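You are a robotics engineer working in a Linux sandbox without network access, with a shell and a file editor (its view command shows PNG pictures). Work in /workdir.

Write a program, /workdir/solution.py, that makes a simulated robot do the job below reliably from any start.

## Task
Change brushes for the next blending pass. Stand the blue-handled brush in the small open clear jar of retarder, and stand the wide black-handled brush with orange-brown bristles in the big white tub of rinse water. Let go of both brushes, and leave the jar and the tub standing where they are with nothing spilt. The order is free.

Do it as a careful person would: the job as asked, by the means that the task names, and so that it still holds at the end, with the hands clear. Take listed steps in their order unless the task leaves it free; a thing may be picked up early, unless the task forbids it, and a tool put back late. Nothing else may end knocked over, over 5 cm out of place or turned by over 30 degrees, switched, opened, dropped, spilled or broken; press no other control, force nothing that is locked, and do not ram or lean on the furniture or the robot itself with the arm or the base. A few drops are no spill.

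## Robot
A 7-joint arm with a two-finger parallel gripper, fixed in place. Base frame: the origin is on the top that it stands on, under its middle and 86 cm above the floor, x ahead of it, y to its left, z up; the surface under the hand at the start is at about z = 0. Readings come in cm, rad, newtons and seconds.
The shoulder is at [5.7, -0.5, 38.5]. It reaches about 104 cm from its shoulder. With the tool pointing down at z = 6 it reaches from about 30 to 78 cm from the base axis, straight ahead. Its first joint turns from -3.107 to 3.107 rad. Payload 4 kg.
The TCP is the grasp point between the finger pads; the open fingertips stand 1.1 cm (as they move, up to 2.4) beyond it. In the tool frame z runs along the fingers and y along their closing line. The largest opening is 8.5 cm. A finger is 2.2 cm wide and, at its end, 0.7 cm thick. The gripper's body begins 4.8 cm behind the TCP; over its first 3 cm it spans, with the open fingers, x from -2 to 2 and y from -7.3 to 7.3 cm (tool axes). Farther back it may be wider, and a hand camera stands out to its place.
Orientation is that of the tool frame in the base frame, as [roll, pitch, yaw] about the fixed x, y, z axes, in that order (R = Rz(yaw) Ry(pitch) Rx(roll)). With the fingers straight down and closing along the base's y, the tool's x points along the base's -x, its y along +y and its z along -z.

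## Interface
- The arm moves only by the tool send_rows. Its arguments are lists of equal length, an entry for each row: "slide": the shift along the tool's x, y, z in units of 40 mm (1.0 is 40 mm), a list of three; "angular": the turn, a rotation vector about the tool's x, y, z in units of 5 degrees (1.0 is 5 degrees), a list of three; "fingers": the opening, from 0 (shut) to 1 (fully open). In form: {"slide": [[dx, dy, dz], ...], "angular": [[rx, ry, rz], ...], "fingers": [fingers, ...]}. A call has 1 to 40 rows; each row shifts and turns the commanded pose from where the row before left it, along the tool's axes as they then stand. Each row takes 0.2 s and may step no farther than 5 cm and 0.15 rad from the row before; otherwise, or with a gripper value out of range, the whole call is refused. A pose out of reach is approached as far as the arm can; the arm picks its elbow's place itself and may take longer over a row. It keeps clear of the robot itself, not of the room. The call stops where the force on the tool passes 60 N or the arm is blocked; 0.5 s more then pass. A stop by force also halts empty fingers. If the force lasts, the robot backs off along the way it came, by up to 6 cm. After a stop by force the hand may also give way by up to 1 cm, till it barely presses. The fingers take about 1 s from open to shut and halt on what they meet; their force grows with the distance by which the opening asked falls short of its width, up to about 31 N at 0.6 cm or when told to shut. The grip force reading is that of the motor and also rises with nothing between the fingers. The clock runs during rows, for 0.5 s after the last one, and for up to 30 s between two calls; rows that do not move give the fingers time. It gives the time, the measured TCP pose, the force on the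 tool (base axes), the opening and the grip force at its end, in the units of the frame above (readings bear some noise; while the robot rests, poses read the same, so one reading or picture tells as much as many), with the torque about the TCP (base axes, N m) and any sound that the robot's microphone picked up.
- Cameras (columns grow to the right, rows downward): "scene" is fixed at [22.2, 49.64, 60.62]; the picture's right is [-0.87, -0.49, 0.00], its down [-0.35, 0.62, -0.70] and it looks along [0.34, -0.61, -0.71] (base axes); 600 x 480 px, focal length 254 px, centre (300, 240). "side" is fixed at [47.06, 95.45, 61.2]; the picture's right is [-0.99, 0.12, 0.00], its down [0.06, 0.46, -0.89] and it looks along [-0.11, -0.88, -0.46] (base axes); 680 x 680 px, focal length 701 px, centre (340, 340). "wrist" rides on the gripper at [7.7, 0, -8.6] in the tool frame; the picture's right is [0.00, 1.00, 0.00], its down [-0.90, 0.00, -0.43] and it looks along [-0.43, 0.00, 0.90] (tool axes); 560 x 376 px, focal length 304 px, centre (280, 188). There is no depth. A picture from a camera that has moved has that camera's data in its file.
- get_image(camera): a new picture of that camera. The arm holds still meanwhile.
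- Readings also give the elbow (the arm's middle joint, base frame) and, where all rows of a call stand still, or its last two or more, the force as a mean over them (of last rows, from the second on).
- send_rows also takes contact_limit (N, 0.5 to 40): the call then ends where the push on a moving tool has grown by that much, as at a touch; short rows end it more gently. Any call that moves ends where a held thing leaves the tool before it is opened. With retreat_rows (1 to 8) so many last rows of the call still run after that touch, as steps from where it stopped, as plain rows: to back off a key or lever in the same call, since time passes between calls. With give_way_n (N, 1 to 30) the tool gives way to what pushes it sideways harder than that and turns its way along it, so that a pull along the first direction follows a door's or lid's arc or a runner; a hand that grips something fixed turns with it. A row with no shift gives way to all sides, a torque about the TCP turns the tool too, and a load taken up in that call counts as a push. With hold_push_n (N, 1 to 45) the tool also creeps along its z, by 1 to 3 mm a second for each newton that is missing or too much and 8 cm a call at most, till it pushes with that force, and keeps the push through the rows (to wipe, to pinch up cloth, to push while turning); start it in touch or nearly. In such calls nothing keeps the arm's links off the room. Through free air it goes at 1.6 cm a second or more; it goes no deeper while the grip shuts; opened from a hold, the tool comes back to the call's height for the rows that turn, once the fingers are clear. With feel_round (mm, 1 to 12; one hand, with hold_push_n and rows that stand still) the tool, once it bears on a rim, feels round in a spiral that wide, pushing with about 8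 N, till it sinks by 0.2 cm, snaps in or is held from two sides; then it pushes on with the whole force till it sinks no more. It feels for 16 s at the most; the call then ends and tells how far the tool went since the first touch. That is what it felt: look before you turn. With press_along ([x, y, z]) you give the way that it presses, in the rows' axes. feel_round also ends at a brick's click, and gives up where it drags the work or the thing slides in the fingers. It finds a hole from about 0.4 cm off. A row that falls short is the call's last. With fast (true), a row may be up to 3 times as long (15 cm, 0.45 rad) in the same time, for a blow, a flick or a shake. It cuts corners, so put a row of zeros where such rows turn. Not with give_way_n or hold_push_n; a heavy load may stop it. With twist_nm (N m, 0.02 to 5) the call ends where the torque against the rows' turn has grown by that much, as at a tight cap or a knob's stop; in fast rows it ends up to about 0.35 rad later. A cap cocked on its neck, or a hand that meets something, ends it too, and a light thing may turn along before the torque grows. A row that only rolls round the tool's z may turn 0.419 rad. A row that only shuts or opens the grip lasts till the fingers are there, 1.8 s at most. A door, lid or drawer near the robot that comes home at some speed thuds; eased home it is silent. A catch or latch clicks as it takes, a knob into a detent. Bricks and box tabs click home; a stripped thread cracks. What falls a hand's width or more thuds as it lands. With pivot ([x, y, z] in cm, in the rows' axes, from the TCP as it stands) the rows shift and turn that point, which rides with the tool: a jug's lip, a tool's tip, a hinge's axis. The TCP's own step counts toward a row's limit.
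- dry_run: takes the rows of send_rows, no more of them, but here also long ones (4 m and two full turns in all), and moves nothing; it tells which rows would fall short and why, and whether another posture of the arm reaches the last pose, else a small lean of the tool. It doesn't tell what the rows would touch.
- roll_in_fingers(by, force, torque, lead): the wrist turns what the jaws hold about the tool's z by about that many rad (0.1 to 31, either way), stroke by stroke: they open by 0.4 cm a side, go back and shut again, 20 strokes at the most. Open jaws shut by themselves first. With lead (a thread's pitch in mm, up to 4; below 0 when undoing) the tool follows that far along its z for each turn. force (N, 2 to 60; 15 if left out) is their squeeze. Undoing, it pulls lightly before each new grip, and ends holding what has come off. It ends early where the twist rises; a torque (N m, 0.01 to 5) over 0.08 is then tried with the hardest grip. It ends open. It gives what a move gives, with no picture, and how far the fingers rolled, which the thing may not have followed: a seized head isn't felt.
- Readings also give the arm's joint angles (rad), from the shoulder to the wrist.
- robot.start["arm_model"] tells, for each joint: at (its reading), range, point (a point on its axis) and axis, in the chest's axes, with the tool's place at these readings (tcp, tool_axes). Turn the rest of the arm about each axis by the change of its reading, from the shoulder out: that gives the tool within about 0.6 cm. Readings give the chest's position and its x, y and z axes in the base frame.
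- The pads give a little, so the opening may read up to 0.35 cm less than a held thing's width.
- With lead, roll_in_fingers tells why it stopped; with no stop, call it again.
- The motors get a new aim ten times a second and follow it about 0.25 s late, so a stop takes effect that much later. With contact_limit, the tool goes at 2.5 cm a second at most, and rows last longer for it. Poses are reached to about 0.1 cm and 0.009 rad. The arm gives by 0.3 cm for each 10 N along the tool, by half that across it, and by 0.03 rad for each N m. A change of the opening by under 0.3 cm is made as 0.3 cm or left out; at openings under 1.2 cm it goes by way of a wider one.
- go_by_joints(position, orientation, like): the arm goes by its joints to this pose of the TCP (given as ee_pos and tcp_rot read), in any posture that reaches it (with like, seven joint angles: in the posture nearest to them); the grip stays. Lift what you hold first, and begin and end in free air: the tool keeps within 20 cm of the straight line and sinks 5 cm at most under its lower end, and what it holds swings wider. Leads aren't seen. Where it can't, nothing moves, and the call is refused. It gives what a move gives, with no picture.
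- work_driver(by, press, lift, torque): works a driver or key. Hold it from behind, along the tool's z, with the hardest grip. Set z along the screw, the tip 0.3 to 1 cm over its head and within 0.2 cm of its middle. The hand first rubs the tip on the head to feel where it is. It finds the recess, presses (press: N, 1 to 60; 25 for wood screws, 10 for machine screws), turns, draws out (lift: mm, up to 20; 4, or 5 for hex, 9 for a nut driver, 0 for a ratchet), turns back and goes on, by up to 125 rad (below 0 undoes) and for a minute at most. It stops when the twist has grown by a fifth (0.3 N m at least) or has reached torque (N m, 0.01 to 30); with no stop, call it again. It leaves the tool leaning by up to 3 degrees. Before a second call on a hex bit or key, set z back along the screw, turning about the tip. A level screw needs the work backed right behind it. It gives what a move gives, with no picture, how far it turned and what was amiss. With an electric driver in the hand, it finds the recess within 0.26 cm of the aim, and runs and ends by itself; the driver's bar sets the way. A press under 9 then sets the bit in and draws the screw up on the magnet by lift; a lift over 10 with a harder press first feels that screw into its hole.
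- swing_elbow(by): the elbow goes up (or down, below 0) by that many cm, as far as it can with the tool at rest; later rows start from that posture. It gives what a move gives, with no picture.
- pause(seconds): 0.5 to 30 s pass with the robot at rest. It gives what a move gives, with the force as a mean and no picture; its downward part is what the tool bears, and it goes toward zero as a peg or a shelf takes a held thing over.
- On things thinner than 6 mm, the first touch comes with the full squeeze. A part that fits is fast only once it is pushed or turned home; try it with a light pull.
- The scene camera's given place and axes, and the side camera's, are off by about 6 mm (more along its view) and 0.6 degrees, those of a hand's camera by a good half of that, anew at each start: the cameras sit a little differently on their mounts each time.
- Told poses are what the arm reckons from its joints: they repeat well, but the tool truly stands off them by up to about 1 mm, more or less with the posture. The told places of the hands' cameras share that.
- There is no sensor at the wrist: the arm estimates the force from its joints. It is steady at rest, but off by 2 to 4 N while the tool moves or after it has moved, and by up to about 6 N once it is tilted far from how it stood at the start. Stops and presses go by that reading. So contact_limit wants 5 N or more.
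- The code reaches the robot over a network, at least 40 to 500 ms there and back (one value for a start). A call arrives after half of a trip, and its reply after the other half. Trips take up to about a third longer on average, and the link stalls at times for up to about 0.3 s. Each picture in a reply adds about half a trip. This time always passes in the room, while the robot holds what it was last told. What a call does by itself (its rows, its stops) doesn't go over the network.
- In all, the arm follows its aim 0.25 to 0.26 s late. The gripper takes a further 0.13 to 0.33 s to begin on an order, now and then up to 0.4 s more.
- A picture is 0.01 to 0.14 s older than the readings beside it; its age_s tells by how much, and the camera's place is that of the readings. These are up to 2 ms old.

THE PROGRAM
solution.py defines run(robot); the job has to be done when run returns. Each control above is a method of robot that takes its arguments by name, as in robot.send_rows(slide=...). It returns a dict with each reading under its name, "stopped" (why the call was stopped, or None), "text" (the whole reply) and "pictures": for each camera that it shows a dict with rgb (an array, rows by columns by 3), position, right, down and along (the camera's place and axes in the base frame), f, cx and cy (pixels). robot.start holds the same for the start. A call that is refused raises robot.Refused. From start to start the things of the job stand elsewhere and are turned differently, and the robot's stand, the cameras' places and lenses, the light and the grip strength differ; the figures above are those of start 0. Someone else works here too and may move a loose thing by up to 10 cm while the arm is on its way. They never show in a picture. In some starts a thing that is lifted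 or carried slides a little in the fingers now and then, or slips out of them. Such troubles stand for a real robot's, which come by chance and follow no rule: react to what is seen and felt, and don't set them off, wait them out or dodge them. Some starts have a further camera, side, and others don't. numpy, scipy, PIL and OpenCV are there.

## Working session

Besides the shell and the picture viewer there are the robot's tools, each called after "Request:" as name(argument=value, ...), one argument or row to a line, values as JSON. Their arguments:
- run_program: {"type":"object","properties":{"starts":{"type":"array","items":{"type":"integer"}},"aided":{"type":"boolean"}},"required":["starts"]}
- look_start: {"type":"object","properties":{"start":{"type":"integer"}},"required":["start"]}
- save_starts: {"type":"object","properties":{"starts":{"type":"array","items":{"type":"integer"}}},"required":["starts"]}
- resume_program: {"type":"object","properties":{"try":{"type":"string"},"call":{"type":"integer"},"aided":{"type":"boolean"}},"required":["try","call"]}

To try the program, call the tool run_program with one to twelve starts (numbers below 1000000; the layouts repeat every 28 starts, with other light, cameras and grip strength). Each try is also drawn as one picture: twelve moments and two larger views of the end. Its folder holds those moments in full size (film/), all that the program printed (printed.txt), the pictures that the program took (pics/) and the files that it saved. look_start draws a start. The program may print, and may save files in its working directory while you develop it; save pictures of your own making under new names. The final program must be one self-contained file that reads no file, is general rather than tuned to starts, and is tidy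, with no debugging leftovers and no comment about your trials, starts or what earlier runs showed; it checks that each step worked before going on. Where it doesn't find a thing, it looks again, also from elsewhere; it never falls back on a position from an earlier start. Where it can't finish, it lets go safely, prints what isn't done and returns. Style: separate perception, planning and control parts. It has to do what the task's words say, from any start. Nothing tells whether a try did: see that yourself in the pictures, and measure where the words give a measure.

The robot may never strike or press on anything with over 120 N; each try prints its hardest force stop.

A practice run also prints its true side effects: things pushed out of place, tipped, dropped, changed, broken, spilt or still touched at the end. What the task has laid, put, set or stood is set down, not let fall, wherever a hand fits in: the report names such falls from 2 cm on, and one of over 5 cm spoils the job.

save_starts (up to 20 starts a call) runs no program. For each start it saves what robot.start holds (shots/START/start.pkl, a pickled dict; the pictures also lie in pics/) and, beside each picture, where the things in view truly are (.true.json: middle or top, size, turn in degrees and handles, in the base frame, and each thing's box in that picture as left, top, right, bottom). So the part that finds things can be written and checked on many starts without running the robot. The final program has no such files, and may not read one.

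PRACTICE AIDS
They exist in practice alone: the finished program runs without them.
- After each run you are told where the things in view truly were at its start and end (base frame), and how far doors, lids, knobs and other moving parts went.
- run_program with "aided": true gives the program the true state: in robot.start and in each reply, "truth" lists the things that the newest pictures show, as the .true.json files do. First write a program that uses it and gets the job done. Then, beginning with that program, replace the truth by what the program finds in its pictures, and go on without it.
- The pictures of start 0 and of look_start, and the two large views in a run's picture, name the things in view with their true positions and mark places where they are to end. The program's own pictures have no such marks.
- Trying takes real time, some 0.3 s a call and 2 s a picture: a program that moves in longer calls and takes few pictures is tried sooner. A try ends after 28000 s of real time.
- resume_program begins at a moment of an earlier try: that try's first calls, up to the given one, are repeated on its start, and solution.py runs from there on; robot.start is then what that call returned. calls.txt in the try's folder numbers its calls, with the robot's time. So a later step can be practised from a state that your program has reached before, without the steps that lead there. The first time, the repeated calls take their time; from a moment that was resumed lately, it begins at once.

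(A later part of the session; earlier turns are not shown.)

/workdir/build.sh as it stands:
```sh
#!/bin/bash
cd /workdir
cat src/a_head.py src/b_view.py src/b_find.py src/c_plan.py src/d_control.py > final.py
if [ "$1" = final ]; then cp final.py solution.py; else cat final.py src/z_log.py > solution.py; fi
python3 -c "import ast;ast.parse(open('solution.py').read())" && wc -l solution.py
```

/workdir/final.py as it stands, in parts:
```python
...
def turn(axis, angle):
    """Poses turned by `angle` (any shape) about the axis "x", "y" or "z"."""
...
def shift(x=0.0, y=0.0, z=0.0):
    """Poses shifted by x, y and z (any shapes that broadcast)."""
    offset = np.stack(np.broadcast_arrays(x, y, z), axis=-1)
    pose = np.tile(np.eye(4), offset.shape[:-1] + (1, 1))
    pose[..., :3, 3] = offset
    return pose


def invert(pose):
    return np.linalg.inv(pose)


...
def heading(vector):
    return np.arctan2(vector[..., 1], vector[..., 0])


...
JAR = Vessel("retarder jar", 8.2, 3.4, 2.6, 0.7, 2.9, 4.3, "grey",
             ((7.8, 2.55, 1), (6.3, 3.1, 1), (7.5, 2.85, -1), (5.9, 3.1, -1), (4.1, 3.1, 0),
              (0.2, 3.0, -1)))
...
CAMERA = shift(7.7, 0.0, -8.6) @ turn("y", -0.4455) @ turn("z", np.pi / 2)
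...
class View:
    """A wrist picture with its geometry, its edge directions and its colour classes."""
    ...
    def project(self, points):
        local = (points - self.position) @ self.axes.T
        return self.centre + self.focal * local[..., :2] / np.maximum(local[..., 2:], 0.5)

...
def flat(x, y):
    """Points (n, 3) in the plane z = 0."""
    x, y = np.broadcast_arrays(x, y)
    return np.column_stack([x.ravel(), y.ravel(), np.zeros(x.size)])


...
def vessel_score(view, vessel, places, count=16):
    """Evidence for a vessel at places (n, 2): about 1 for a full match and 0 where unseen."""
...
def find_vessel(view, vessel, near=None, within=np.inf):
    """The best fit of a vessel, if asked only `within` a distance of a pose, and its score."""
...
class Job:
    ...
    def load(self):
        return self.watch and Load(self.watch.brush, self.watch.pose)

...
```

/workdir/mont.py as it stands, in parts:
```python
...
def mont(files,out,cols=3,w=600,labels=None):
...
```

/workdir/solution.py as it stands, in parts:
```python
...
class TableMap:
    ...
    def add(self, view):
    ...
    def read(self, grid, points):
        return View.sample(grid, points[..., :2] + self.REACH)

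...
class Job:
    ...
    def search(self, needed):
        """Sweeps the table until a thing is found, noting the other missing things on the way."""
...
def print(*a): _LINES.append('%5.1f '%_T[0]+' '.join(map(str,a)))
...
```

```bash
cd /workdir && cat logs.py worst.py && python3 worst.py 'runs/015*'
```

```text
import pickle,glob,cv2,numpy as np,json
def load_run(d,rgb=True):
    L=pickle.load(open(d+'/log.pkl','rb'))
    fs=sorted(f for f in glob.glob(d+'/pics/*.png') if '/000_' not in f)
    assert len(fs)==len(L),(d,len(fs),len(L))
    for l,f in zip(L,fs):
        l['file']=f
        if rgb: l['pic']['rgb']=cv2.imread(f)[...,::-1].copy()
    return L
if __name__=='__main__':
    import sys
    from mont import mont
    L=load_run(sys.argv[1],False)
    tags=sys.argv[2].split(',')
    sel=[(i,l) for i,l in enumerate(L) if any(str(l.get('tag','')).startswith(t) or t==str(i) for t in tags)]
    mont([l['file'] for i,l in sel],'v/a.png',int(sys.argv[3]),int(sys.argv[4]),['%d %s %s'%(i,l.get('tag'),l['t']) for i,l in sel])
import re,glob,sys,collections,numpy as np
G=collections.defaultdict(list)
for f in sorted(glob.glob(sys.argv[1]+'/notes.txt')):
    n=f.split('/')[1][4:]
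    for l in open(f):
        m=re.match(r'\s*[\d.]+\s+#(\d+) (\w+) (held|wide brush|blue brush|rinse tub|retarder jar) (-?[\d.]+)(.*)',l)
        if m and m[2]!='search':
            e=re.search(r'err (\[.*?\])',m[5]);G[m[2],m[3]].append((float(m[4]),round(float(np.linalg.norm(eval(e[1]))),1) if e else -1,n[5:]+'#'+m[1]))
        m=re.match(r'\s*[\d.]+\s+standing (-?[\d.]+)',l)
        if m: G['standing',''].append((float(m[1]),-1,n[5:]))
        if 'STOP' in l and 'held thing left' not in l or 'CRASH' in l: print(n,l.strip()[:150])
for k,v in sorted(G.items()):
    print(*k,len(v),'low',[(a,c) for a,b,c in sorted(v)[:3]],'err',[(b,c) for a,b,c in sorted(v,key=lambda x:-x[1])[:3]])
start126 111.9    STOP send_rows None ['heard: thud'] [50.29, 23.63, 17.08]
aim_at_brush blue brush 27 low [(0.82, '127#22'), (0.93, '125#34'), (0.93, '126#27')] err [(1.6, '120#28'), (1.5, '120#30'), (1.4, '120#29')]
aim_at_brush wide brush 38 low [(0.7, '128#12'), (0.74, '120#12'), (0.77, '125#11')] err [(1.6, '120#17'), (1.5, '120#15'), (0.9, '120#8')]
aim_bristles held 25 low [(0.76, '128#26'), (0.79, '128#25'), (0.88, '129#30')] err [(1.4, '120#24'), (1.4, '120#25'), (1.0, '120#36')]
aim_bristles retarder jar 6 low [(0.71, '125#36'), (0.72, '120#36'), (0.75, '127#28')] err [(1.2, '126#29'), (1.0, '128#25'), (0.9, '125#36')]
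aim_bristles rinse tub 6 low [(0.77, '120#24'), (0.8, '125#17'), (0.8, '127#17')] err [(0.9, '120#24'), (0.5, '126#22'), (0.4, '129#15')]
inspect blue brush 5 low [(1.11, '129#22'), (1.12, '129#26'), (1.14, '125#32')] err [(0.3, '129#22'), (0.3, '129#26'), (0.2, '125#24')]
inspect retarder jar 9 low [(0.43, '125#6'), (0.55, '125#7'), (0.58, '125#8')] err [(110.3, '125#6'), (107.7, '125#7'), (105.8, '125#8')]
inspect rinse tub 6 low [(1.0, '128#5'), (1.0, '129#5'), (1.1, '125#5')] err [(0.7, '126#5'), (0.6, '120#5'), (0.5, '129#5')]
inspect wide brush 7 low [(0.79, '120#14'), (1.02, '126#18'), (1.06, '128#10')] err [(0.6, '120#14'), (0.5, '120#10'), (0.5, '129#10')]
lay_down held 7 low [(0.11, '128#14'), (0.68, '126#14'), (0.8, '125#13')] err [(1.4, '120#32'), (1.0, '128#14'), (0.8, '120#20')]
pick held 30 low [(0.28, '120#13'), (0.45, '126#13'), (0.46, '126#9')] err [(1.4, '120#13'), (1.3, '120#23'), (1.1, '120#31')]
seen_standing retarder jar 6 low [(0.73, '125#39'), (0.73, '129#33'), (0.76, '128#28')] err [(0.7, '120#39'), (0.6, '126#32'), (0.5, '129#33')]
seen_standing rinse tub 6 low [(1.01, '126#25'), (1.06, '129#18'), (1.07, '120#27')] err [(0.6, '120#27'), (0.4, '128#21'), (0.3, '127#20')]
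stand retarder jar 6 low [(0.41, '125#38'), (0.45, '120#38'), (0.49, '129#32')] err [(1.5, '125#38'), (1.0, '126#31'), (0.5, '127#30')]
stand rinse tub 6 low [(0.48, '126#24'), (0.48, '127#19'), (0.53, '128#20')] err [(0.5, '120#26'), (0.4, '126#24'), (0.4, '127#19')]
standing  12 low [(0.69, '125'), (0.7, '120'), (0.7, '120')] err [(-1, '120'), (-1, '120'), (-1, '125')]
```

```bash
cd /workdir && ./build.sh final && python3 - <<'EOF'
import ast,re,collections
src=open('solution.py').read(); t=ast.parse(src)
names=set()
for n in ast.walk(t):
    if isinstance(n,(ast.FunctionDef,ast.ClassDef)): names.add(n.name)
    if isinstance(n,ast.Name) and isinstance(n.ctx,ast.Store): names.add(n.id)
    if isinstance(n,ast.Attribute) and isinstance(n.ctx,ast.Store): names.add(n.attr)
    if isinstance(n,ast.arg): names.add(n.arg)
for n in sorted(names):
    if len(re.findall(r'\b'+n+r'\b',src))<2: print('once',n)
print([l for l in src.split('\n') if re.search(r'open\(|truth|pickle|trial|start \d|TODO|debug',l)])
EOF
python3 -m pyflakes solution.py 2>&1 | head; grep -n "print(" solution.py
```

```text
1449 solution.py
['        trials = random.multivariate_normal(centre, cover, count)', '        trials[0] = best', '        scores = score(trials)', '        elite = trials[np.argsort(-scores)[:count // 10]]']
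python3.13: No module named pyflakes
1137:                print(f"The {brush.name} stands in the {vessel.name}.")
1140:                print(f"NOT DONE: the {brush.name} was not stood in the {vessel.name}.")
1152:                print(missing)
1156:                print(f"The {brush.name} slipped out." if slipped else f"Setback: {setback}.")
```

```bash
cd /workdir && sed -i 's/\btrials\b/guesses/g' src/b_find.py && ./build.sh final && awk 'length>100' solution.py && md5sum solution.py
```

```text
1449 solution.py
bfb1fa7112721ce5ac8db82ad9e9fba8  solution.py
```

Request:
run_program(
  starts=[200,201,202,203,204,205,206,207,208,209,210,211],
)

```text
start 200: the program ran to its end; ended at 261 s after 132 calls; force stops 0; side effects: none; picture: runs/016_start200/film.png
truly, at the start (base frame, cm): blue flat brush middle [32.5, 13.8, 0.6], turned 41.0 degrees; drying retarder jar middle [63.0, 59.6, 4.1], turned -72.0 degrees; wide flat brush middle [33.4, 2.3, 0.6], turned 38.0 degrees; rinse water tub middle [67.7, -27.0, 5.9], turned -141.0 degrees; wide flat brush bristles middle [42.3, 9.4, 0.6], turned to 0.6 degrees (shut 0.0, open 55.0); cobalt blue paint tube middle [39.0, -4.8, 1.1], turned -117.0 degrees; mist bottle button middle [65.2, -7.5, 9.7], slid to -0.0 (shut 0.0, open 0.6); blue flat brush bristles middle [40.4, 20.8, 0.4], turned to 0.4 degrees (shut 0.0, open 55.0); cobalt blue tube cap middle [35.6, -10.3, 2.0], turned -117.0 degrees; mist bottle pump head middle [65.2, -7.5, 4.7], turned 115.0 degrees; clear plastic wrapper middle [62.4, 13.2, 1.1], its own corners [[69.4, 21.4, 0.0], [52.1, 16.6, 0.3], [55.3, 4.9, 0.0], [72.4, 9.5, 0.0]], 87% lying open
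truly, at the end (base frame, cm): blue flat brush middle [65.8, 61.5, 10.9], turned -145.0 degrees; drying retarder jar middle [63.0, 59.6, 4.1], turned -72.0 degrees; wide flat brush middle [70.4, -30.2, 11.6], turned 129.0 degrees; rinse water tub middle [67.7, -26.9, 5.9], turned -142.0 degrees; blue flat brush bristles middle [61.5, 58.5, 1.8], turned to 0.9 degrees (shut 0.0, open 55.0)
truly, parts that move: wide flat brush bristles turns from 0 (shut) to 55 (open) degrees: 0.6 at the start, -50.7 to 2.7 on the way, 0 at the end; mist bottle button slides from 0 (shut) to 6 (open) mm: -0 at the start, -0 to -0 on the way, -0 at the end; blue flat brush bristles turns from 0 (shut) to 55 (open) degrees: 0.4 at the start, -25.3 to 0.9 on the way, 0.9 at the end; glasses left arm turns from 0 (shut) to 77 (open) degrees: -0 at the start, -0 to -0 on the way, -0 at the end; glasses right arm turns from 0 (shut) to 87 (open) degrees: 0 at the start, 0 to 0 on the way, 0 at the end
The wide brush stands in the rinse tub.
Setback: the blue brush is not where it was seen.
The blue brush slipped out.
The blue brush stands in the retarder jar.

start 201: the program ran to its end; ended at 150 s after 69 calls; force stops 0; side effects: none; picture: runs/016_start201/film.png
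truly, at the start (base frame, cm): blue flat brush middle [52.1, 38.7, 0.6], turned 135.0 degrees; drying retarder jar middle [76.5, 61.7, 4.1], turned 122.0 degrees; wide flat brush middle [25.2, 21.1, 0.6], turned -71.0 degrees; rinse water tub middle [66.8, -19.1, 5.9], turned -110.0 degrees
truly, at the end (base frame, cm): blue flat brush middle [78.7, 64.2, 10.9], turned -131.0 degrees; drying retarder jar middle [76.5, 61.7, 4.1], turned 122.0 degrees; wide flat brush middle [69.0, -22.8, 11.6], turned 122.0 degrees; rinse water tub middle [66.8, -19.2, 5.9], turned -111.0 degrees; blue flat brush bristles middle [75.4, 60.2, 1.8], turned to 0.8 degrees (shut 0.0, open 55.0)
truly, parts that move: mist bottle button slides from 0 (shut) to 6 (open) mm: -0 at the start, -0 to -0 on the way, -0 at the end; glasses left arm turns from 0 (shut) to 77 (open) degrees: -0 at the start, -0 to -0 on the way, -0 at the end; glasses right arm turns from 0 (shut) to 87 (open) degrees: 0 at the start, 0 to 0 on the way, 0 at the end; blue flat brush bristles turns from 0 (shut) to 55 (open) degrees: 0.4 at the start, 0 to 0.8 on the way, 0.8 at the end; wide flat brush bristles turns from 0 (shut) to 55 (open) degrees: 0.6 at the start, -5 to 0.6 on the way, -0 at the end
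The wide brush stands in the rinse tub.
The blue brush stands in the retarder jar.

start 202: the program ran to its end; ended at 168 s after 92 calls; force stops 0; side effects: none; picture: runs/016_start202/film.png
truly, at the start (base frame, cm): blue flat brush middle [32.8, 45.4, 0.6], turned -142.0 degrees; drying retarder jar middle [52.4, 58.3, 4.1], turned -157.0 degrees; wide flat brush middle [32.5, 15.9, 0.6], turned -101.0 degrees; rinse water tub middle [63.7, -17.7, 5.9], turned 62.0 degrees; clear plastic wrapper middle [62.4, 20.3, 1.1], its own corners [[69.4, 28.5, 0.0], [52.1, 23.6, 0.3], [55.3, 12.0, 0.0], [72.4, 16.6, 0.0]], 87% lying open; mist bottle button middle [65.2, -0.4, 9.7], slid to -0.0 (shut 0.0, open 0.6); mist bottle pump head middle [65.2, -0.4, 4.7], turned 115.0 degrees; black canvas label middle [63.7, 10.5, 0.1], its own corners [[71.0, 15.9, 0.8], [54.6, 11.3, 0.0], [56.3, 5.1, 0.0], [72.7, 9.8, 0.9]], 100% lying open; cobalt blue paint tube middle [39.0, 2.3, 1.1], turned -117.0 degrees; wide flat brush bristles middle [30.4, 4.7, 0.6], turned to 0.6 degrees (shut 0.0, open 55.0); cobalt blue tube cap middle [35.6, -3.3, 2.0], turned -117.0 degrees; mist bottle middle [65.2, -0.4, 3.7], turned 115.0 degrees; blue flat brush bristles middle [24.5, 38.9, 0.4], turned to 0.4 degrees (shut 0.0, open 55.0)
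truly, at the end (base frame, cm): blue flat brush middle [52.3, 61.8, 10.9], turned -86.0 degrees; drying retarder jar middle [52.4, 58.3, 4.1], turned -157.0 degrees; wide flat brush middle [66.1, -21.2, 11.6], turned 123.0 degrees; rinse water tub middle [63.7, -17.8, 5.9], turned 62.0 degrees; blue flat brush bristles middle [52.7, 56.5, 1.8], turned to 0.8 degrees (shut 0.0, open 55.0)
truly, parts that move: mist bottle button slides from 0 (shut) to 6 (open) mm: -0 at the start, -0 to -0 on the way, -0 at the end; wide flat brush bristles turns from 0 (shut) to 55 (open) degrees: 0.6 at the start, -10.7 to 0.6 on the way, -0 at the end; blue flat brush bristles turns from 0 (shut) to 55 (open) degrees: 0.4 at the start, -1.7 to 0.8 on the way, 0.8 at the end; glasses left arm turns from 0 (shut) to 77 (open) degrees: -0 at the start, -0 to -0 on the way, -0 at the end; glasses right arm turns from 0 (shut) to 87 (open) degrees: 0 at the start, 0 to 0 on the way, 0 at the end
The wide brush stands in the rinse tub.
The blue brush stands in the retarder jar.

start 203: the program ran to its end; ended at 219 s after 96 calls; force stops 0; side effects: none; picture: runs/016_start203/film.png
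truly, at the start (base frame, cm): blue flat brush middle [53.0, 39.9, 0.6], turned -70.0 degrees; drying retarder jar middle [78.1, 59.6, 4.1], turned -125.0 degrees; wide flat brush middle [23.5, 10.6, 0.6], turned 58.0 degrees; rinse water tub middle [72.0, -18.4, 5.9], turned 150.0 degrees; mist bottle button middle [72.3, -0.4, 9.7], slid to -0.0 (shut 0.0, open 0.6); mist bottle pump head middle [72.3, -0.4, 4.7], turned 115.0 degrees; cobalt blue tube cap middle [42.7, -3.3, 2.0], turned -117.0 degrees; cobalt blue paint tube middle [46.0, 2.3, 1.1], turned -117.0 degrees; mist bottle middle [72.3, -0.4, 3.7], turned 115.0 degrees; striped study canvas middle [41.7, -18.4, 0.9], turned -129.0 degrees; primary yellow paint tube middle [33.8, -8.3, 1.1], turned -123.0 degrees
truly, at the end (base frame, cm): blue flat brush middle [80.6, 61.8, 10.9], turned -139.0 degrees; drying retarder jar middle [78.1, 59.6, 4.1], turned -125.0 degrees; wide flat brush middle [75.0, -21.3, 11.6], turned 137.0 degrees; rinse water tub middle [72.0, -18.4, 5.9], turned 150.0 degrees; blue flat brush bristles middle [76.7, 58.4, 1.8], turned to 0.8 degrees (shut 0.0, open 55.0)
truly, parts that move: mist bottle button slides from 0 (shut) to 6 (open) mm: -0 at the start, -0 to -0 on the way, -0 at the end; glasses left arm turns from 0 (shut) to 77 (open) degrees: -0 at the start, -0 to -0 on the way, -0 at the end; glasses right arm turns from 0 (shut) to 87 (open) degrees: 0 at the start, 0 to 0 on the way, 0 at the end; blue flat brush bristles turns from 0 (shut) to 55 (open) degrees: 0.4 at the start, 0 to 0.8 on the way, 0.8 at the end; wide flat brush bristles turns from 0 (shut) to 55 (open) degrees: 0.6 at the start, -1.8 to 0.6 on the way, -0 at the end
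The wide brush stands in the rinse tub.
Setback: the retarder jar is not where it was seen.
The blue brush stands in the retarder jar.

start 204: the program ran to its end; ended at 346 s after 187 calls; force stops 0; side effects: none; picture: runs/016_start204/film.png
truly, at the start (base frame, cm): blue flat brush middle [49.4, 47.0, 0.6], turned -165.0 degrees; drying retarder jar middle [68.0, 57.3, 4.1], turned -9.0 degrees; wide flat brush middle [39.5, 13.4, 0.6], turned 53.0 degrees; rinse water tub middle [75.9, -16.7, 5.9], turned -78.0 degrees; blue flat brush bristles middle [39.3, 44.3, 0.4], turned to 0.4 degrees (shut 0.0, open 55.0); wide flat brush bristles middle [46.3, 22.5, 0.6], turned to 0.6 degrees (shut 0.0, open 55.0)
truly, at the end (base frame, cm): blue flat brush middle [71.0, 59.0, 10.9], turned -148.0 degrees; drying retarder jar middle [68.0, 57.3, 4.1], turned -9.0 degrees; wide flat brush middle [79.1, -19.4, 11.6], turned 138.0 degrees; rinse water tub middle [75.9, -16.7, 5.9], turned -78.0 degrees; blue flat brush bristles middle [66.6, 56.1, 1.8], turned to 1.1 degrees (shut 0.0, open 55.0); clear plastic wrapper middle [69.4, 20.3, 1.1], its own corners [[76.5, 28.5, 0.0], [59.1, 23.6, 0.3], [62.4, 12.0, 0.0], [79.5, 16.6, 0.0]], 87% lying open
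truly, parts that move: blue flat brush bristles turns from 0 (shut) to 55 (open) degrees: 0.4 at the start, -8.4 to 1.1 on the way, 1.1 at the end; wide flat brush bristles turns from 0 (shut) to 55 (open) degrees: 0.6 at the start, -16.4 to 0.6 on the way, -0.1 at the end; mist bottle button slides from 0 (shut) to 6 (open) mm: -0 at the start, -0 to -0 on the way, -0 at the end; glasses left arm turns from 0 (shut) to 77 (open) degrees: -0 at the start, -0 to -0 on the way, -0 at the end; glasses right arm turns from 0 (shut) to 87 (open) degrees: 0 at the start, 0 to 0 on the way, 0 at the end
The wide brush slipped out.
The wide brush slipped out.
The wide brush slipped out.
The wide brush slipped out.
The wide brush stands in the rinse tub.
The blue brush slipped out.
The blue brush stands in the retarder jar.

start 205: the program ran to its end; ended at 222 s after 114 calls; force stops 0; side effects: none; picture: runs/016_start205/film.png
truly, at the start (base frame, cm): blue flat brush middle [48.9, 45.6, 0.6], turned 45.0 degrees; drying retarder jar middle [57.5, 61.7, 4.1], turned 27.0 degrees; wide flat brush middle [20.0, 23.8, 0.6], turned 10.0 degrees; rinse water tub middle [69.7, -11.2, 5.9], turned -46.0 degrees; mist bottle button middle [68.7, 3.1, 9.7], slid to -0.0 (shut 0.0, open 0.6); mist bottle pump head middle [68.7, 3.1, 4.7], turned 115.0 degrees; mist bottle middle [68.7, 3.1, 3.7], turned 115.0 degrees; cobalt blue tube cap middle [39.2, 0.3, 2.0], turned -117.0 degrees; cobalt blue paint tube middle [42.5, 5.8, 1.1], turned -117.0 degrees; striped study canvas middle [38.2, -14.8, 0.9], turned -129.0 degrees; primary yellow paint tube middle [30.3, -4.8, 1.1], turned -123.0 degrees; black canvas label middle [67.2, 14.1, 0.1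], its own corners [[74.5, 19.5, 0.8], [58.1, 14.8, 0.0], [59.9, 8.7, 0.0], [76.2, 13.3, 0.9]], 100% lying open; primary yellow tube cap middle [26.4, -9.9, 2.0], turned -123.0 degrees
truly, at the end (base frame, cm): blue flat brush middle [59.0, 64.8, 10.9], turned -115.0 degrees; drying retarder jar middle [57.5, 61.7, 4.1], turned 26.0 degrees; wide flat brush middle [72.8, -14.2, 11.6], turned 138.0 degrees; rinse water tub middle [69.7, -11.2, 5.9], turned -46.0 degrees; blue flat brush bristles middle [56.9, 60.0, 1.8], turned to 0.8 degrees (shut 0.0, open 55.0)
truly, parts that move: mist bottle button slides from 0 (shut) to 6 (open) mm: -0 at the start, -0 to -0 on the way, -0 at the end; glasses left arm turns from 0 (shut) to 77 (open) degrees: -0 at the start, -0 to -0 on the way, -0 at the end; glasses right arm turns from 0 (shut) to 87 (open) degrees: 0 at the start, 0 to 0 on the way, 0 at the end; blue flat brush bristles turns from 0 (shut) to 55 (open) degrees: 0.4 at the start, -23.5 to 0.8 on the way, 0.8 at the end; wide flat brush bristles turns from 0 (shut) to 55 (open) degrees: 0.6 at the start, -15.9 to 0.6 on the way, -0 at the end
Setback: the wide brush is not where it was seen.
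The wide brush slipped out.
The wide brush stands in the rinse tub.
The blue brush stands in the retarder jar.

start 206: the program ran to its end; ended at 233 s after 139 calls; force stops 0; side effects: none; picture: runs/016_start206/film.png
truly, at the start (base frame, cm): blue flat brush middle [47.3, 42.0, 0.6], turned -150.0 degrees; drying retarder jar middle [67.5, 58.3, 4.1], turned 156.0 degrees; wide flat brush middle [31.3, 8.9, 0.6], turned -109.0 degrees; rinse water tub middle [62.9, -24.4, 5.9], turned 33.0 degrees
truly, at the end (base frame, cm): blue flat brush middle [70.3, 60.4, 10.9], turned -142.0 degrees; drying retarder jar middle [67.5, 58.3, 4.1], turned 156.0 degrees; wide flat brush middle [65.0, -28.1, 11.7], turned 117.0 degrees; rinse water tub middle [62.9, -24.4, 5.9], turned 33.0 degrees; blue flat brush bristles middle [66.1, 57.1, 1.8], turned to 0.7 degrees (shut 0.0, open 55.0)
truly, parts that move: blue flat brush bristles turns from 0 (shut) to 55 (open) degrees: 0.4 at the start, 0 to 0.7 on the way, 0.7 at the end; mist bottle button slides from 0 (shut) to 6 (open) mm: -0 at the start, -0 to -0 on the way, -0 at the end; glasses left arm turns from 0 (shut) to 77 (open) degrees: -0 at the start, -0 to -0 on the way, -0 at the end; glasses right arm turns from 0 (shut) to 87 (open) degrees: 0 at the start, 0 to 0 on the way, 0 at the end; wide flat brush bristles turns from 0 (shut) to 55 (open) degrees: 0.6 at the start, -5.1 to 0.6 on the way, -0.1 at the end
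The wide brush slipped out.
The wide brush slipped out.
The wide brush stands in the rinse tub.
The blue brush slipped out.
The blue brush stands in the retarder jar.

start 207: the program ran to its end; ended at 195 s after 111 calls; force stops 0; side effects: none; picture: runs/016_start207/film.png
truly, at the start (base frame, cm): blue flat brush middle [63.4, 52.0, 0.6], turned -148.0 degrees; drying retarder jar middle [52.9, 63.6, 4.1], turned 67.0 degrees; wide flat brush middle [29.1, 18.6, 0.6], turned 7.0 degrees; rinse water tub middle [75.7, -14.4, 5.9], turned -138.0 degrees; wide flat brush bristles middle [40.4, 20.1, 0.6], turned to 0.6 degrees (shut 0.0, open 55.0)
truly, at the end (base frame, cm): blue flat brush middle [54.2, 66.8, 10.9], turned -113.0 degrees; drying retarder jar middle [52.9, 63.7, 4.1], turned 67.0 degrees; wide flat brush middle [78.7, -17.4, 11.6], turned 139.0 degrees; rinse water tub middle [75.7, -14.4, 5.9], turned -138.0 degrees; blue flat brush bristles middle [52.2, 61.9, 1.8], turned to 0.8 degrees (shut 0.0, open 55.0)
truly, parts that move: wide flat brush bristles turns from 0 (shut) to 55 (open) degrees: 0.6 at the start, -20.8 to 0.6 on the way, 0.1 at the end; mist bottle button slides from 0 (shut) to 6 (open) mm: -0 at the start, -0 to -0 on the way, -0 at the end; glasses right arm turns from 0 (shut) to 87 (open) degrees: 0 at the start, 0 to 0 on the way, 0 at the end; glasses left arm turns from 0 (shut) to 77 (open) degrees: -0 at the start, -0 to -0 on the way, -0 at the end; blue flat brush bristles turns from 0 (shut) to 55 (open) degrees: 0.4 at the start, -22.5 to 0.8 on the way, 0.8 at the end
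The wide brush stands in the rinse tub.
The blue brush stands in the retarder jar.

start 208: the program ran to its end; ended at 143 s after 70 calls; force stops 0; side effects: none; picture: runs/016_start208/film.png
truly, at the start (base frame, cm): blue flat brush middle [45.9, 29.0, 0.6], turned 26.0 degrees; drying retarder jar middle [63.9, 51.1, 4.1], turned 8.0 degrees; wide flat brush middle [29.2, 17.0, 0.6], turned -75.0 degrees; rinse water tub middle [72.1, -22.3, 5.9], turned -114.0 degrees; wide flat brush bristles middle [32.3, 6.0, 0.6], turned to 0.6 degrees (shut 0.0, open 55.0); cobalt blue paint tube middle [42.5, -1.3, 1.1], turned -117.0 degrees; cobalt blue tube cap middle [39.2, -6.8, 2.0], turned -117.0 degrees; mist bottle button middle [68.7, -3.9, 9.7], slid to -0.0 (shut 0.0, open 0.6); clear plastic wrapper middle [65.9, 16.8, 1.1], its own corners [[72.9, 24.9, 0.0], [55.6, 20.1, 0.3], [58.9, 8.4, 0.0], [76.0, 13.1, 0.0]], 87% lying open; mist bottle pump head middle [68.7, -3.9, 4.7], turned 115.0 degrees; blue flat brush bristles middle [55.3, 33.6, 0.4], turned to 0.4 degrees (shut 0.0, open 55.0); black canvas label middle [67.2, 7.0, 0.1], its own corners [[74.5, 12.4, 0.8], [58.1, 7.8, 0.0], [59.9, 1.6, 0.0], [76.2, 6.2, 0.9]], 100% lying open; primary yellow paint tube middle [30.3, -11.8, 1.1], turned -123.0 degrees; mist bottle middle [68.7, -3.9, 3.7], turned 115.0 degrees
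truly, at the end (base frame, cm): blue flat brush middle [64.7, 54.4, 10.9], turned -101.0 degrees; drying retarder jar middle [63.9, 51.1, 4.1], turned 8.0 degrees; wide flat brush middle [74.9, -25.5, 11.6], turned 129.0 degrees; rinse water tub middle [72.1, -22.3, 5.9], turned -114.0 degrees; blue flat brush bristles middle [63.7, 49.2, 1.8], turned to 0.8 degrees (shut 0.0, open 55.0)
truly, parts that move: wide flat brush bristles turns from 0 (shut) to 55 (open) degrees: 0.6 at the start, -20.9 to 0.6 on the way, 0 at the end; mist bottle button slides from 0 (shut) to 6 (open) mm: -0 at the start, -0 to -0 on the way, -0 at the end; blue flat brush bristles turns from 0 (shut) to 55 (open) degrees: 0.4 at the start, -19.7 to 0.8 on the way, 0.8 at the end; glasses left arm turns from 0 (shut) to 77 (open) degrees: -0 at the start, -0 to -0 on the way, -0 at the end; glasses right arm turns from 0 (shut) to 87 (open) degrees: 0 at the start, 0 to 0 on the way, 0 at the end
The wide brush stands in the rinse tub.
The blue brush stands in the retarder jar.

start 209: the program ran to its end; ended at 289 s after 156 calls; force stops 0; side effects: none; picture: runs/016_start209/film.png
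truly, at the start (base frame, cm): blue flat brush middle [40.8, 46.3, 0.6], turned 2.0 degrees; drying retarder jar middle [72.5, 72.1, 4.1], turned 69.0 degrees; wide flat brush middle [28.0, 21.9, 0.6], turned 75.0 degrees; rinse water tub middle [72.4, -13.1, 5.9], turned -78.0 degrees; wide flat brush bristles middle [31.0, 32.9, 0.6], turned to 0.6 degrees (shut 0.0, open 55.0)
truly, at the end (base frame, cm): blue flat brush middle [69.7, 69.9, 10.9], turned 37.0 degrees; drying retarder jar middle [72.5, 72.0, 4.1], turned 69.0 degrees; wide flat brush middle [75.6, -15.9, 11.6], turned 139.0 degrees; rinse water tub middle [72.4, -13.1, 5.9], turned -78.0 degrees; blue flat brush bristles middle [74.0, 73.1, 1.9], turned to -0.8 degrees (shut 0.0, open 55.0)
truly, parts that move: wide flat brush bristles turns from 0 (shut) to 55 (open) degrees: 0.6 at the start, -33.7 to 0.6 on the way, -0 at the end; mist bottle button slides from 0 (shut) to 6 (open) mm: -0 at the start, -0 to -0 on the way, -0 at the end; glasses left arm turns from 0 (shut) to 77 (open) degrees: -0 at the start, -0 to -0 on the way, -0 at the end; glasses right arm turns from 0 (shut) to 87 (open) degrees: 0 at the start, 0 to 0 on the way, 0 at the end; blue flat brush bristles turns from 0 (shut) to 55 (open) degrees: 0.4 at the start, -10.9 to 0.9 on the way, -0.8 at the end
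The wide brush stands in the rinse tub.
Setback: the retarder jar is not where it was seen.
Setback: the retarder jar is not where it was seen.
Setback: the retarder jar is not where it was seen.
Setback: the retarder jar is not where it was seen.
Setback: the retarder jar is not where it was seen.
Setback: the retarder jar is not where it was seen.
Setback: the retarder jar is not where it was seen.
The blue brush stands in the retarder jar.

start 210: the program ran to its end; ended at 167 s after 80 calls; force stops 0; side effects: none; picture: runs/016_start210/film.png
truly, at the start (base frame, cm): blue flat brush middle [30.1, 33.5, 0.6], turned 12.0 degrees; drying retarder jar middle [48.9, 50.3, 4.1], turned -67.0 degrees; wide flat brush middle [38.5, 14.9, 0.6], turned 72.0 degrees; rinse water tub middle [72.8, -18.4, 5.9], turned -170.0 degrees; cobalt blue paint tube middle [46.0, 2.3, 1.1], turned -117.0 degrees; cobalt blue tube cap middle [42.7, -3.3, 2.0], turned -117.0 degrees; mist bottle button middle [72.3, -0.4, 9.7], slid to -0.0 (shut 0.0, open 0.6); mist bottle pump head middle [72.3, -0.4, 4.7], turned 115.0 degrees; primary yellow paint tube middle [33.8, -8.3, 1.1], turned -123.0 degrees; wide flat brush bristles middle [42.0, 25.7, 0.6], turned to 0.6 degrees (shut 0.0, open 55.0)
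truly, at the end (base frame, cm): blue flat brush middle [48.1, 53.6, 10.9], turned -78.0 degrees; drying retarder jar middle [48.9, 50.3, 4.1], turned -67.0 degrees; wide flat brush middle [76.7, -20.0, 11.6], turned 157.0 degrees; rinse water tub middle [72.9, -18.4, 5.9], turned -170.0 degrees; blue flat brush bristles middle [49.2, 48.5, 1.8], turned to 0.7 degrees (shut 0.0, open 55.0)
truly, parts that move: mist bottle button slides from 0 (shut) to 6 (open) mm: -0 at the start, -0 to -0 on the way, -0 at the end; wide flat brush bristles turns from 0 (shut) to 55 (open) degrees: 0.6 at the start, -14.3 to 0.6 on the way, -0 at the end; blue flat brush bristles turns from 0 (shut) to 55 (open) degrees: 0.4 at the start, 0 to 0.7 on the way, 0.7 at the end; glasses left arm turns from 0 (shut) to 77 (open) degrees: -0 at the start, -0 to -0 on the way, -0 at the end; glasses right arm turns from 0 (shut) to 87 (open) degrees: 0 at the start, 0 to 0 on the way, 0 at the end
Setback: the wide brush is not where it was seen.
The wide brush stands in the rinse tub.
The blue brush stands in the retarder jar.

start 211: the program ran to its end; ended at 212 s after 119 calls; force stops 0; side effects: none; picture: runs/016_start211/film.png
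truly, at the start (base frame, cm): blue flat brush middle [37.1, 30.6, 0.6], turned 38.0 degrees; drying retarder jar middle [59.8, 42.6, 4.1], turned 3.0 degrees; wide flat brush middle [37.2, 18.3, 0.6], turned 40.0 degrees; rinse water tub middle [72.8, -22.6, 5.9], turned -108.0 degrees; blue flat brush bristles middle [45.3, 37.2, 0.4], turned to 0.4 degrees (shut 0.0, open 55.0)
truly, at the end (base frame, cm): blue flat brush middle [60.7, 45.9, 10.9], turned -103.0 degrees; drying retarder jar middle [59.8, 42.6, 4.1], turned 4.0 degrees; wide flat brush middle [74.7, -26.5, 11.6], turned 115.0 degrees; rinse water tub middle [72.8, -22.6, 5.9], turned -108.0 degrees; blue flat brush bristles middle [59.5, 40.7, 1.8], turned to 0.8 degrees (shut 0.0, open 55.0)
truly, parts that move: blue flat brush bristles turns from 0 (shut) to 55 (open) degrees: 0.4 at the start, -28.6 to 0.8 on the way, 0.8 at the end; mist bottle button slides from 0 (shut) to 6 (open) mm: -0 at the start, -0 to -0 on the way, -0 at the end; glasses left arm turns from 0 (shut) to 77 (open) degrees: -0 at the start, -0 to -0 on the way, -0 at the end; glasses right arm turns from 0 (shut) to 87 (open) degrees: 0 at the start, 0 to 0 on the way, 0 at the end; wide flat brush bristles turns from 0 (shut) to 55 (open) degrees: 0.6 at the start, -35.9 to 0.6 on the way, -0.1 at the end
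Setback: the wide brush is not where it was seen.
The wide brush stands in the rinse tub.
The blue brush stands in the retarder jar.
```

```bash
cd /workdir && ls runs/016_start209/pics | grep png | wc -l && ls runs/016_start209 && sed -n 60,160p runs/016_start209/calls.txt | cut -c1-150 && cat mont.py && ls runs/016_start209/pics | head -8
```

```text
45
calls.txt
film
film.png
pics
printed.txt
solution.py
60 96.2 s send_rows
61 96.3 s get_image
62 100.3 s send_rows
63 102.3 s send_rows
64 105.2 s send_rows
65 105.3 s get_image
66 108.1 s send_rows
67 111.2 s send_rows
68 112.9 s send_rows
69 116.0 s go_by_joints
70 116.2 s get_image
71 121.1 s go_by_joints
72 125.4 s go_by_joints
73 125.6 s get_image
74 127.8 s send_rows
75 128.0 s get_image
76 130.4 s send_rows
77 132.4 s send_rows
78 133.3 s send_rows
79 135.3 s send_rows
80 135.5 s get_image
81 137.5 s send_rows
82 139.6 s send_rows
83 142.5 s go_by_joints
84 147.3 s go_by_joints
85 147.4 s get_image
86 149.0 s pause
87 154.9 s go_by_joints
88 155.0 s get_image
89 161.3 s go_by_joints
90 161.5 s get_image
91 163.0 s pause
92 168.8 s go_by_joints
93 168.9 s get_image
94 175.3 s go_by_joints
95 175.5 s get_image
96 176.9 s pause
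97 182.7 s go_by_joints
98 182.8 s get_image
99 189.2 s go_by_joints
100 189.4 s get_image
101 191.0 s pause
102 198.6 s go_by_joints
103 198.8 s get_image
104 206.7 s go_by_joints
105 206.8 s get_image
106 208.4 s pause
107 210.3 s go_by_joints
108 211.9 s go_by_joints
109 215.3 s go_by_joints
110 218.4 s go_by_joints
111 221.3 s go_by_joints
112 221.4 s get_image
113 224.0 s go_by_joints
114 227.3 s go_by_joints
115 230.8 s go_by_joints
116 230.9 s get_image
117 232.6 s pause
118 234.4 s go_by_joints
119 235.9 s go_by_joints
120 239.6 s go_by_joints
121 239.7 s get_image
122 242.2 s go_by_joints
123 244.0 s go_by_joints
124 245.5 s go_by_joints
125 247.2 s go_by_joints
126 248.7 s go_by_joints
127 248.8 s get_image
128 250.5 s pause
129 255.7 s go_by_joints
130 255.8 s get_image
131 259.9 s go_by_joints
132 262.0 s go_by_joints
133 264.1 s go_by_joints
134 264.2 s get_image
135 266.9 s send_rows
136 268.1 s send_rows
137 268.2 s get_image
138 271.5 s send_rows
139 272.8 s send_rows
140 276.0 s send_rows
141 276.1 s get_image
142 278.1 s send_rows
143 281.0 s send_rows
144 282.6 s send_rows
145 288.8 s go_by_joints
146 288.9 s get_image
import sys,cv2,numpy as np
def mont(files,out,cols=3,w=600,labels=None):
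    ims=[]
    for i,f in enumerate(files):
        im=cv2.imread(f) if isinstance(f,str) else f
        h=int(im.shape[0]*w/im.shape[1]);im=cv2.resize(im,(w,h),interpolation=cv2.INTER_AREA if w<im.shape[1] else cv2.INTER_CUBIC)
        l=labels[i] if labels else (f[-34:] if isinstance(f,str) else str(i))
        cv2.putText(im,l,(5,16),0,0.5,(0,0,0),3);cv2.putText(im,l,(5,16),0,0.5,(0,255,255),1)
        ims.append(im)
    H=max(i.shape[0] for i in ims)
    ims=[cv2.copyMakeBorder(i,0,H-i.shape[0],0,0,0) for i in ims]
    while len(ims)%cols: ims.append(np.zeros_like(ims[0]))
    cv2.imwrite(out,np.vstack([np.hstack(ims[i:i+cols]) for i in range(0,len(ims),cols)]))
if __name__=='__main__':
    mont(sys.argv[4:],sys.argv[1],int(sys.argv[2]),int(sys.argv[3]))
000_scene.json
000_scene.png
000_side.json
000_side.png
000_wrist.json
000_wrist.png
003_wrist.json
003_wrist.png
```

View /workdir/runs/016_start209/film.png

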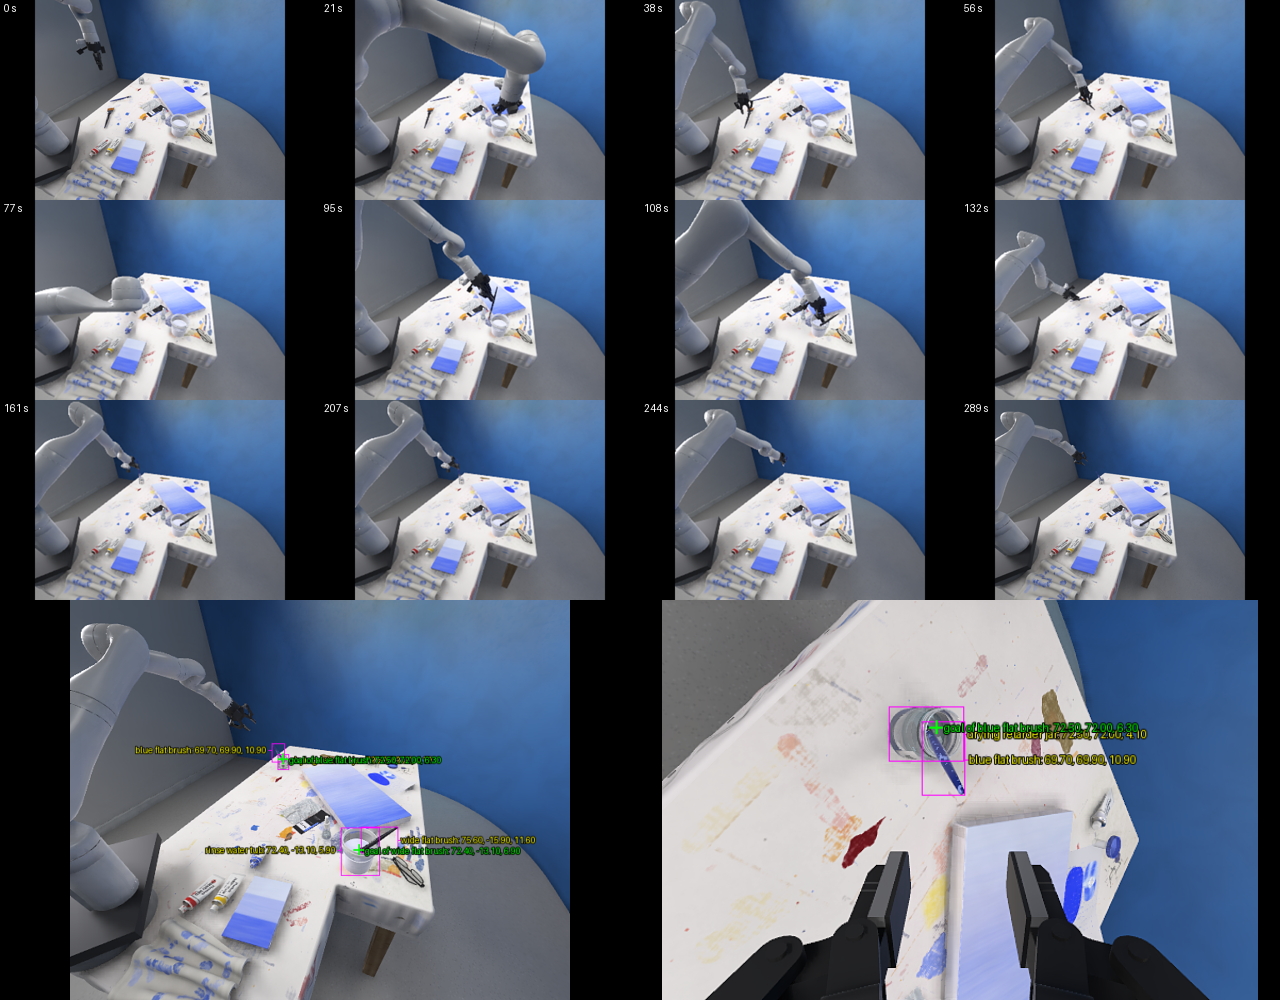

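```bash
cd /workdir && cat runs/016_start209/pics/003_wrist.json; echo; ls runs/016_start209/pics | grep png | tr '\n' ' '; cat > e9.py <<'EOF'
import sys,json,glob,cv2,numpy as np
from final import *
from mont import mont
d=sys.argv[1]; true=np.array(eval(sys.argv[2])); lo,hi=int(sys.argv[3]),int(sys.argv[4])
ims=[];lab=[]
for f in sorted(glob.glob(d+'/pics/*_wrist.png')):
    n=int(f.split('/')[-1][:3])
    if not lo<=n<=hi: continue
    j=json.load(open(f[:-4]+'.json')); rgb=cv2.imread(f)[...,::-1].copy()
    p=dict(j,rgb=rgb)
    C=shift(*p['position']);C[:3,:3]=np.array([p['right'],p['down'],p['along']]).T
    v=View(p,C@invert(CAMERA),1.2)
    P,s=find_vessel(v,JAR,shift(*true),14)
    off=P[:3,3]-np.append(true,0)
    ah,asd,_=turn('z',-heading(P[:3,3]-v.position))[:3,:3]@off
    st=vessel_score(v,JAR,true[None])[0]
    print(n,'score %.2f'%s,np.round(P[:2,3],2),'ahead %.2f aside %.2f'%(ah,asd),'at truth %.2f'%st,'cam',np.round(v.position,1),'dist %.1f'%np.linalg.norm(v.position-P[:3,3]))
    im=rgb[...,::-1].copy()
    a=np.linspace(0,2*np.pi,30)
    for c,col in((true,(0,255,0)),(P[:2,3],(0,0,255))):
        for q in v.project(flat(np.cos(a),np.sin(a))*2.6+np.append(c,8.0)): cv2.circle(im,tuple(int(x) for x in q),1,col,-1)
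    ims.append(im);lab.append('%d %.2f'%(n,s))
mont(ims,'v/a.png',4,420,lab)
EOF
python3 e9.py runs/016_start209 '(72.5,72.1)' 84 145
```

```text
{"position": [42.2, 37.28, 55.95], "right": [0.694, 0.7199, 0.0001], "down": [0.7199, -0.694, -0.004], "along": [-0.0028, 0.0029, -1.0], "f": 303.7, "cx": 280.0, "cy": 188.0, "age_s": 0.03}
000_scene.png 000_side.png 000_wrist.png 003_wrist.png 006_wrist.png 008_wrist.png 011_wrist.png 013_wrist.png 016_wrist.png 018_wrist.png 020_wrist.png 023_wrist.png 027_wrist.png 029_wrist.png 032_wrist.png 038_wrist.png 043_wrist.png 056_wrist.png 058_wrist.png 065_wrist.png 072_wrist.png 076_wrist.png 081_wrist.png 088_wrist.png 092_wrist.png 094_wrist.png 100_wrist.png 107_wrist.png 110_wrist.png 113_wrist.png 116_wrist.png 119_wrist.png 122_wrist.png 125_wrist.png 128_wrist.png 131_wrist.png 142_wrist.png 148_wrist.png 154_wrist.png 164_wrist.png 167_wrist.png 174_wrist.png 177_wrist.png 182_wrist.png 187_wrist.png Traceback (most recent call last):
  File "/workdir/e9.py", line 14, in <module>
    off=P[:3,3]-np.append(true,0)
        ~^^^^^^
TypeError: 'NoneType' object is not subscriptable
```

```bash
cd /workdir && python3 e9.py runs/016_start209 '(72.5,72.1)' 107 182; sed -i 's/^    off=P/    if P is None: continue\n    off=P/' e9.py; python3 e9.py runs/016_start209 '(72.5,72.1)' 0 30;  python3 e9.py runs/016_start209 '(72.5,72.1)' 107 182 >/dev/null
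```

```text
107 score 0.65 [74.01 74.03] ahead 2.40 aside -0.49 at truth 0.48 cam [59.5 45.2 26.9] dist 42.1
110 score 1.02 [72.73 71.26] ahead -0.21 aside -0.84 at truth 0.38 cam [60.7 64.5 35. ] dist 37.7
113 score 0.67 [74.28 73.67] ahead 2.31 aside -0.53 at truth 0.48 cam [55.8 48.  27.1] dist 41.6
116 score 0.97 [72.74 71.32] ahead -0.18 aside -0.80 at truth 0.39 cam [61.4 64.7 35. ] dist 37.4
119 score 0.66 [74.27 73.65] ahead 2.29 aside -0.53 at truth 0.50 cam [55.8 48.  27.2] dist 41.7
122 score 1.00 [72.77 71.26] ahead -0.18 aside -0.86 at truth 0.40 cam [61.4 64.7 35.1] dist 37.4
125 score 0.68 [73.91 73.9 ] ahead 2.23 aside -0.48 at truth 0.48 cam [60.1 45.4 27.2] dist 41.7
128 score 0.95 [72.56 70.99] ahead -0.93 aside -0.61 at truth 0.46 cam [66.2 59.9 35.1] dist 37.3
131 score 0.67 [74.33 73.67] ahead 2.34 aside -0.57 at truth 0.50 cam [55.7 47.8 27.3] dist 42.0
142 score 0.92 [72.34 71.31] ahead -0.19 aside -0.78 at truth 0.30 cam [59.5 70.9 35.1] dist 37.4
148 score 0.67 [74.02 74.  ] ahead 2.38 aside -0.52 at truth 0.38 cam [59.8 45.4 27.1] dist 41.9
154 score 1.02 [72.71 71.21] ahead -0.24 aside -0.88 at truth 0.35 cam [61.  64.7 35. ] dist 37.5
164 score 0.66 [73.64 74.15] ahead 2.29 aside -0.52 at truth 0.47 cam [64.7 43.6 27.1] dist 41.8
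167 score 0.85 [73.08 71.07] ahead -0.59 aside -1.02 at truth 0.27 cam [62.8 53.8 30.7] dist 36.7
174 score 0.66 [73.05 71.96] ahead 0.21 aside -0.53 at truth 0.46 cam [56.  47.9 27.1] dist 40.0
177 score 0.31 [73.77 72.68] ahead 1.35 aside -0.37 at truth 0.19 cam [61.2 62.2 21.4] dist 26.9
182 score 0.37 [73.16 72.71] ahead 0.90 aside 0.02 at truth 0.16 cam [61.6 62.5 13. ] dist 20.1
0 score 0.73 [72.99 71.34] ahead -0.14 aside -0.89 at truth 0.36 cam [27.1 30.1 47.6] dist 77.9
3 score 0.54 [72.62 70.89] ahead -0.82 aside -0.90 at truth 0.22 cam [42.2 37.3 56. ] dist 72.0
6 score 0.04 [74.13 64.61] ahead -6.14 aside -4.59 at truth 0.00 cam [53.9 20.2 55.9] dist 74.2
27 score 0.99 [72.02 71.12] ahead -1.10 aside -0.02 at truth 0.80 cam [66.1 59.6 35.1] dist 37.4
```

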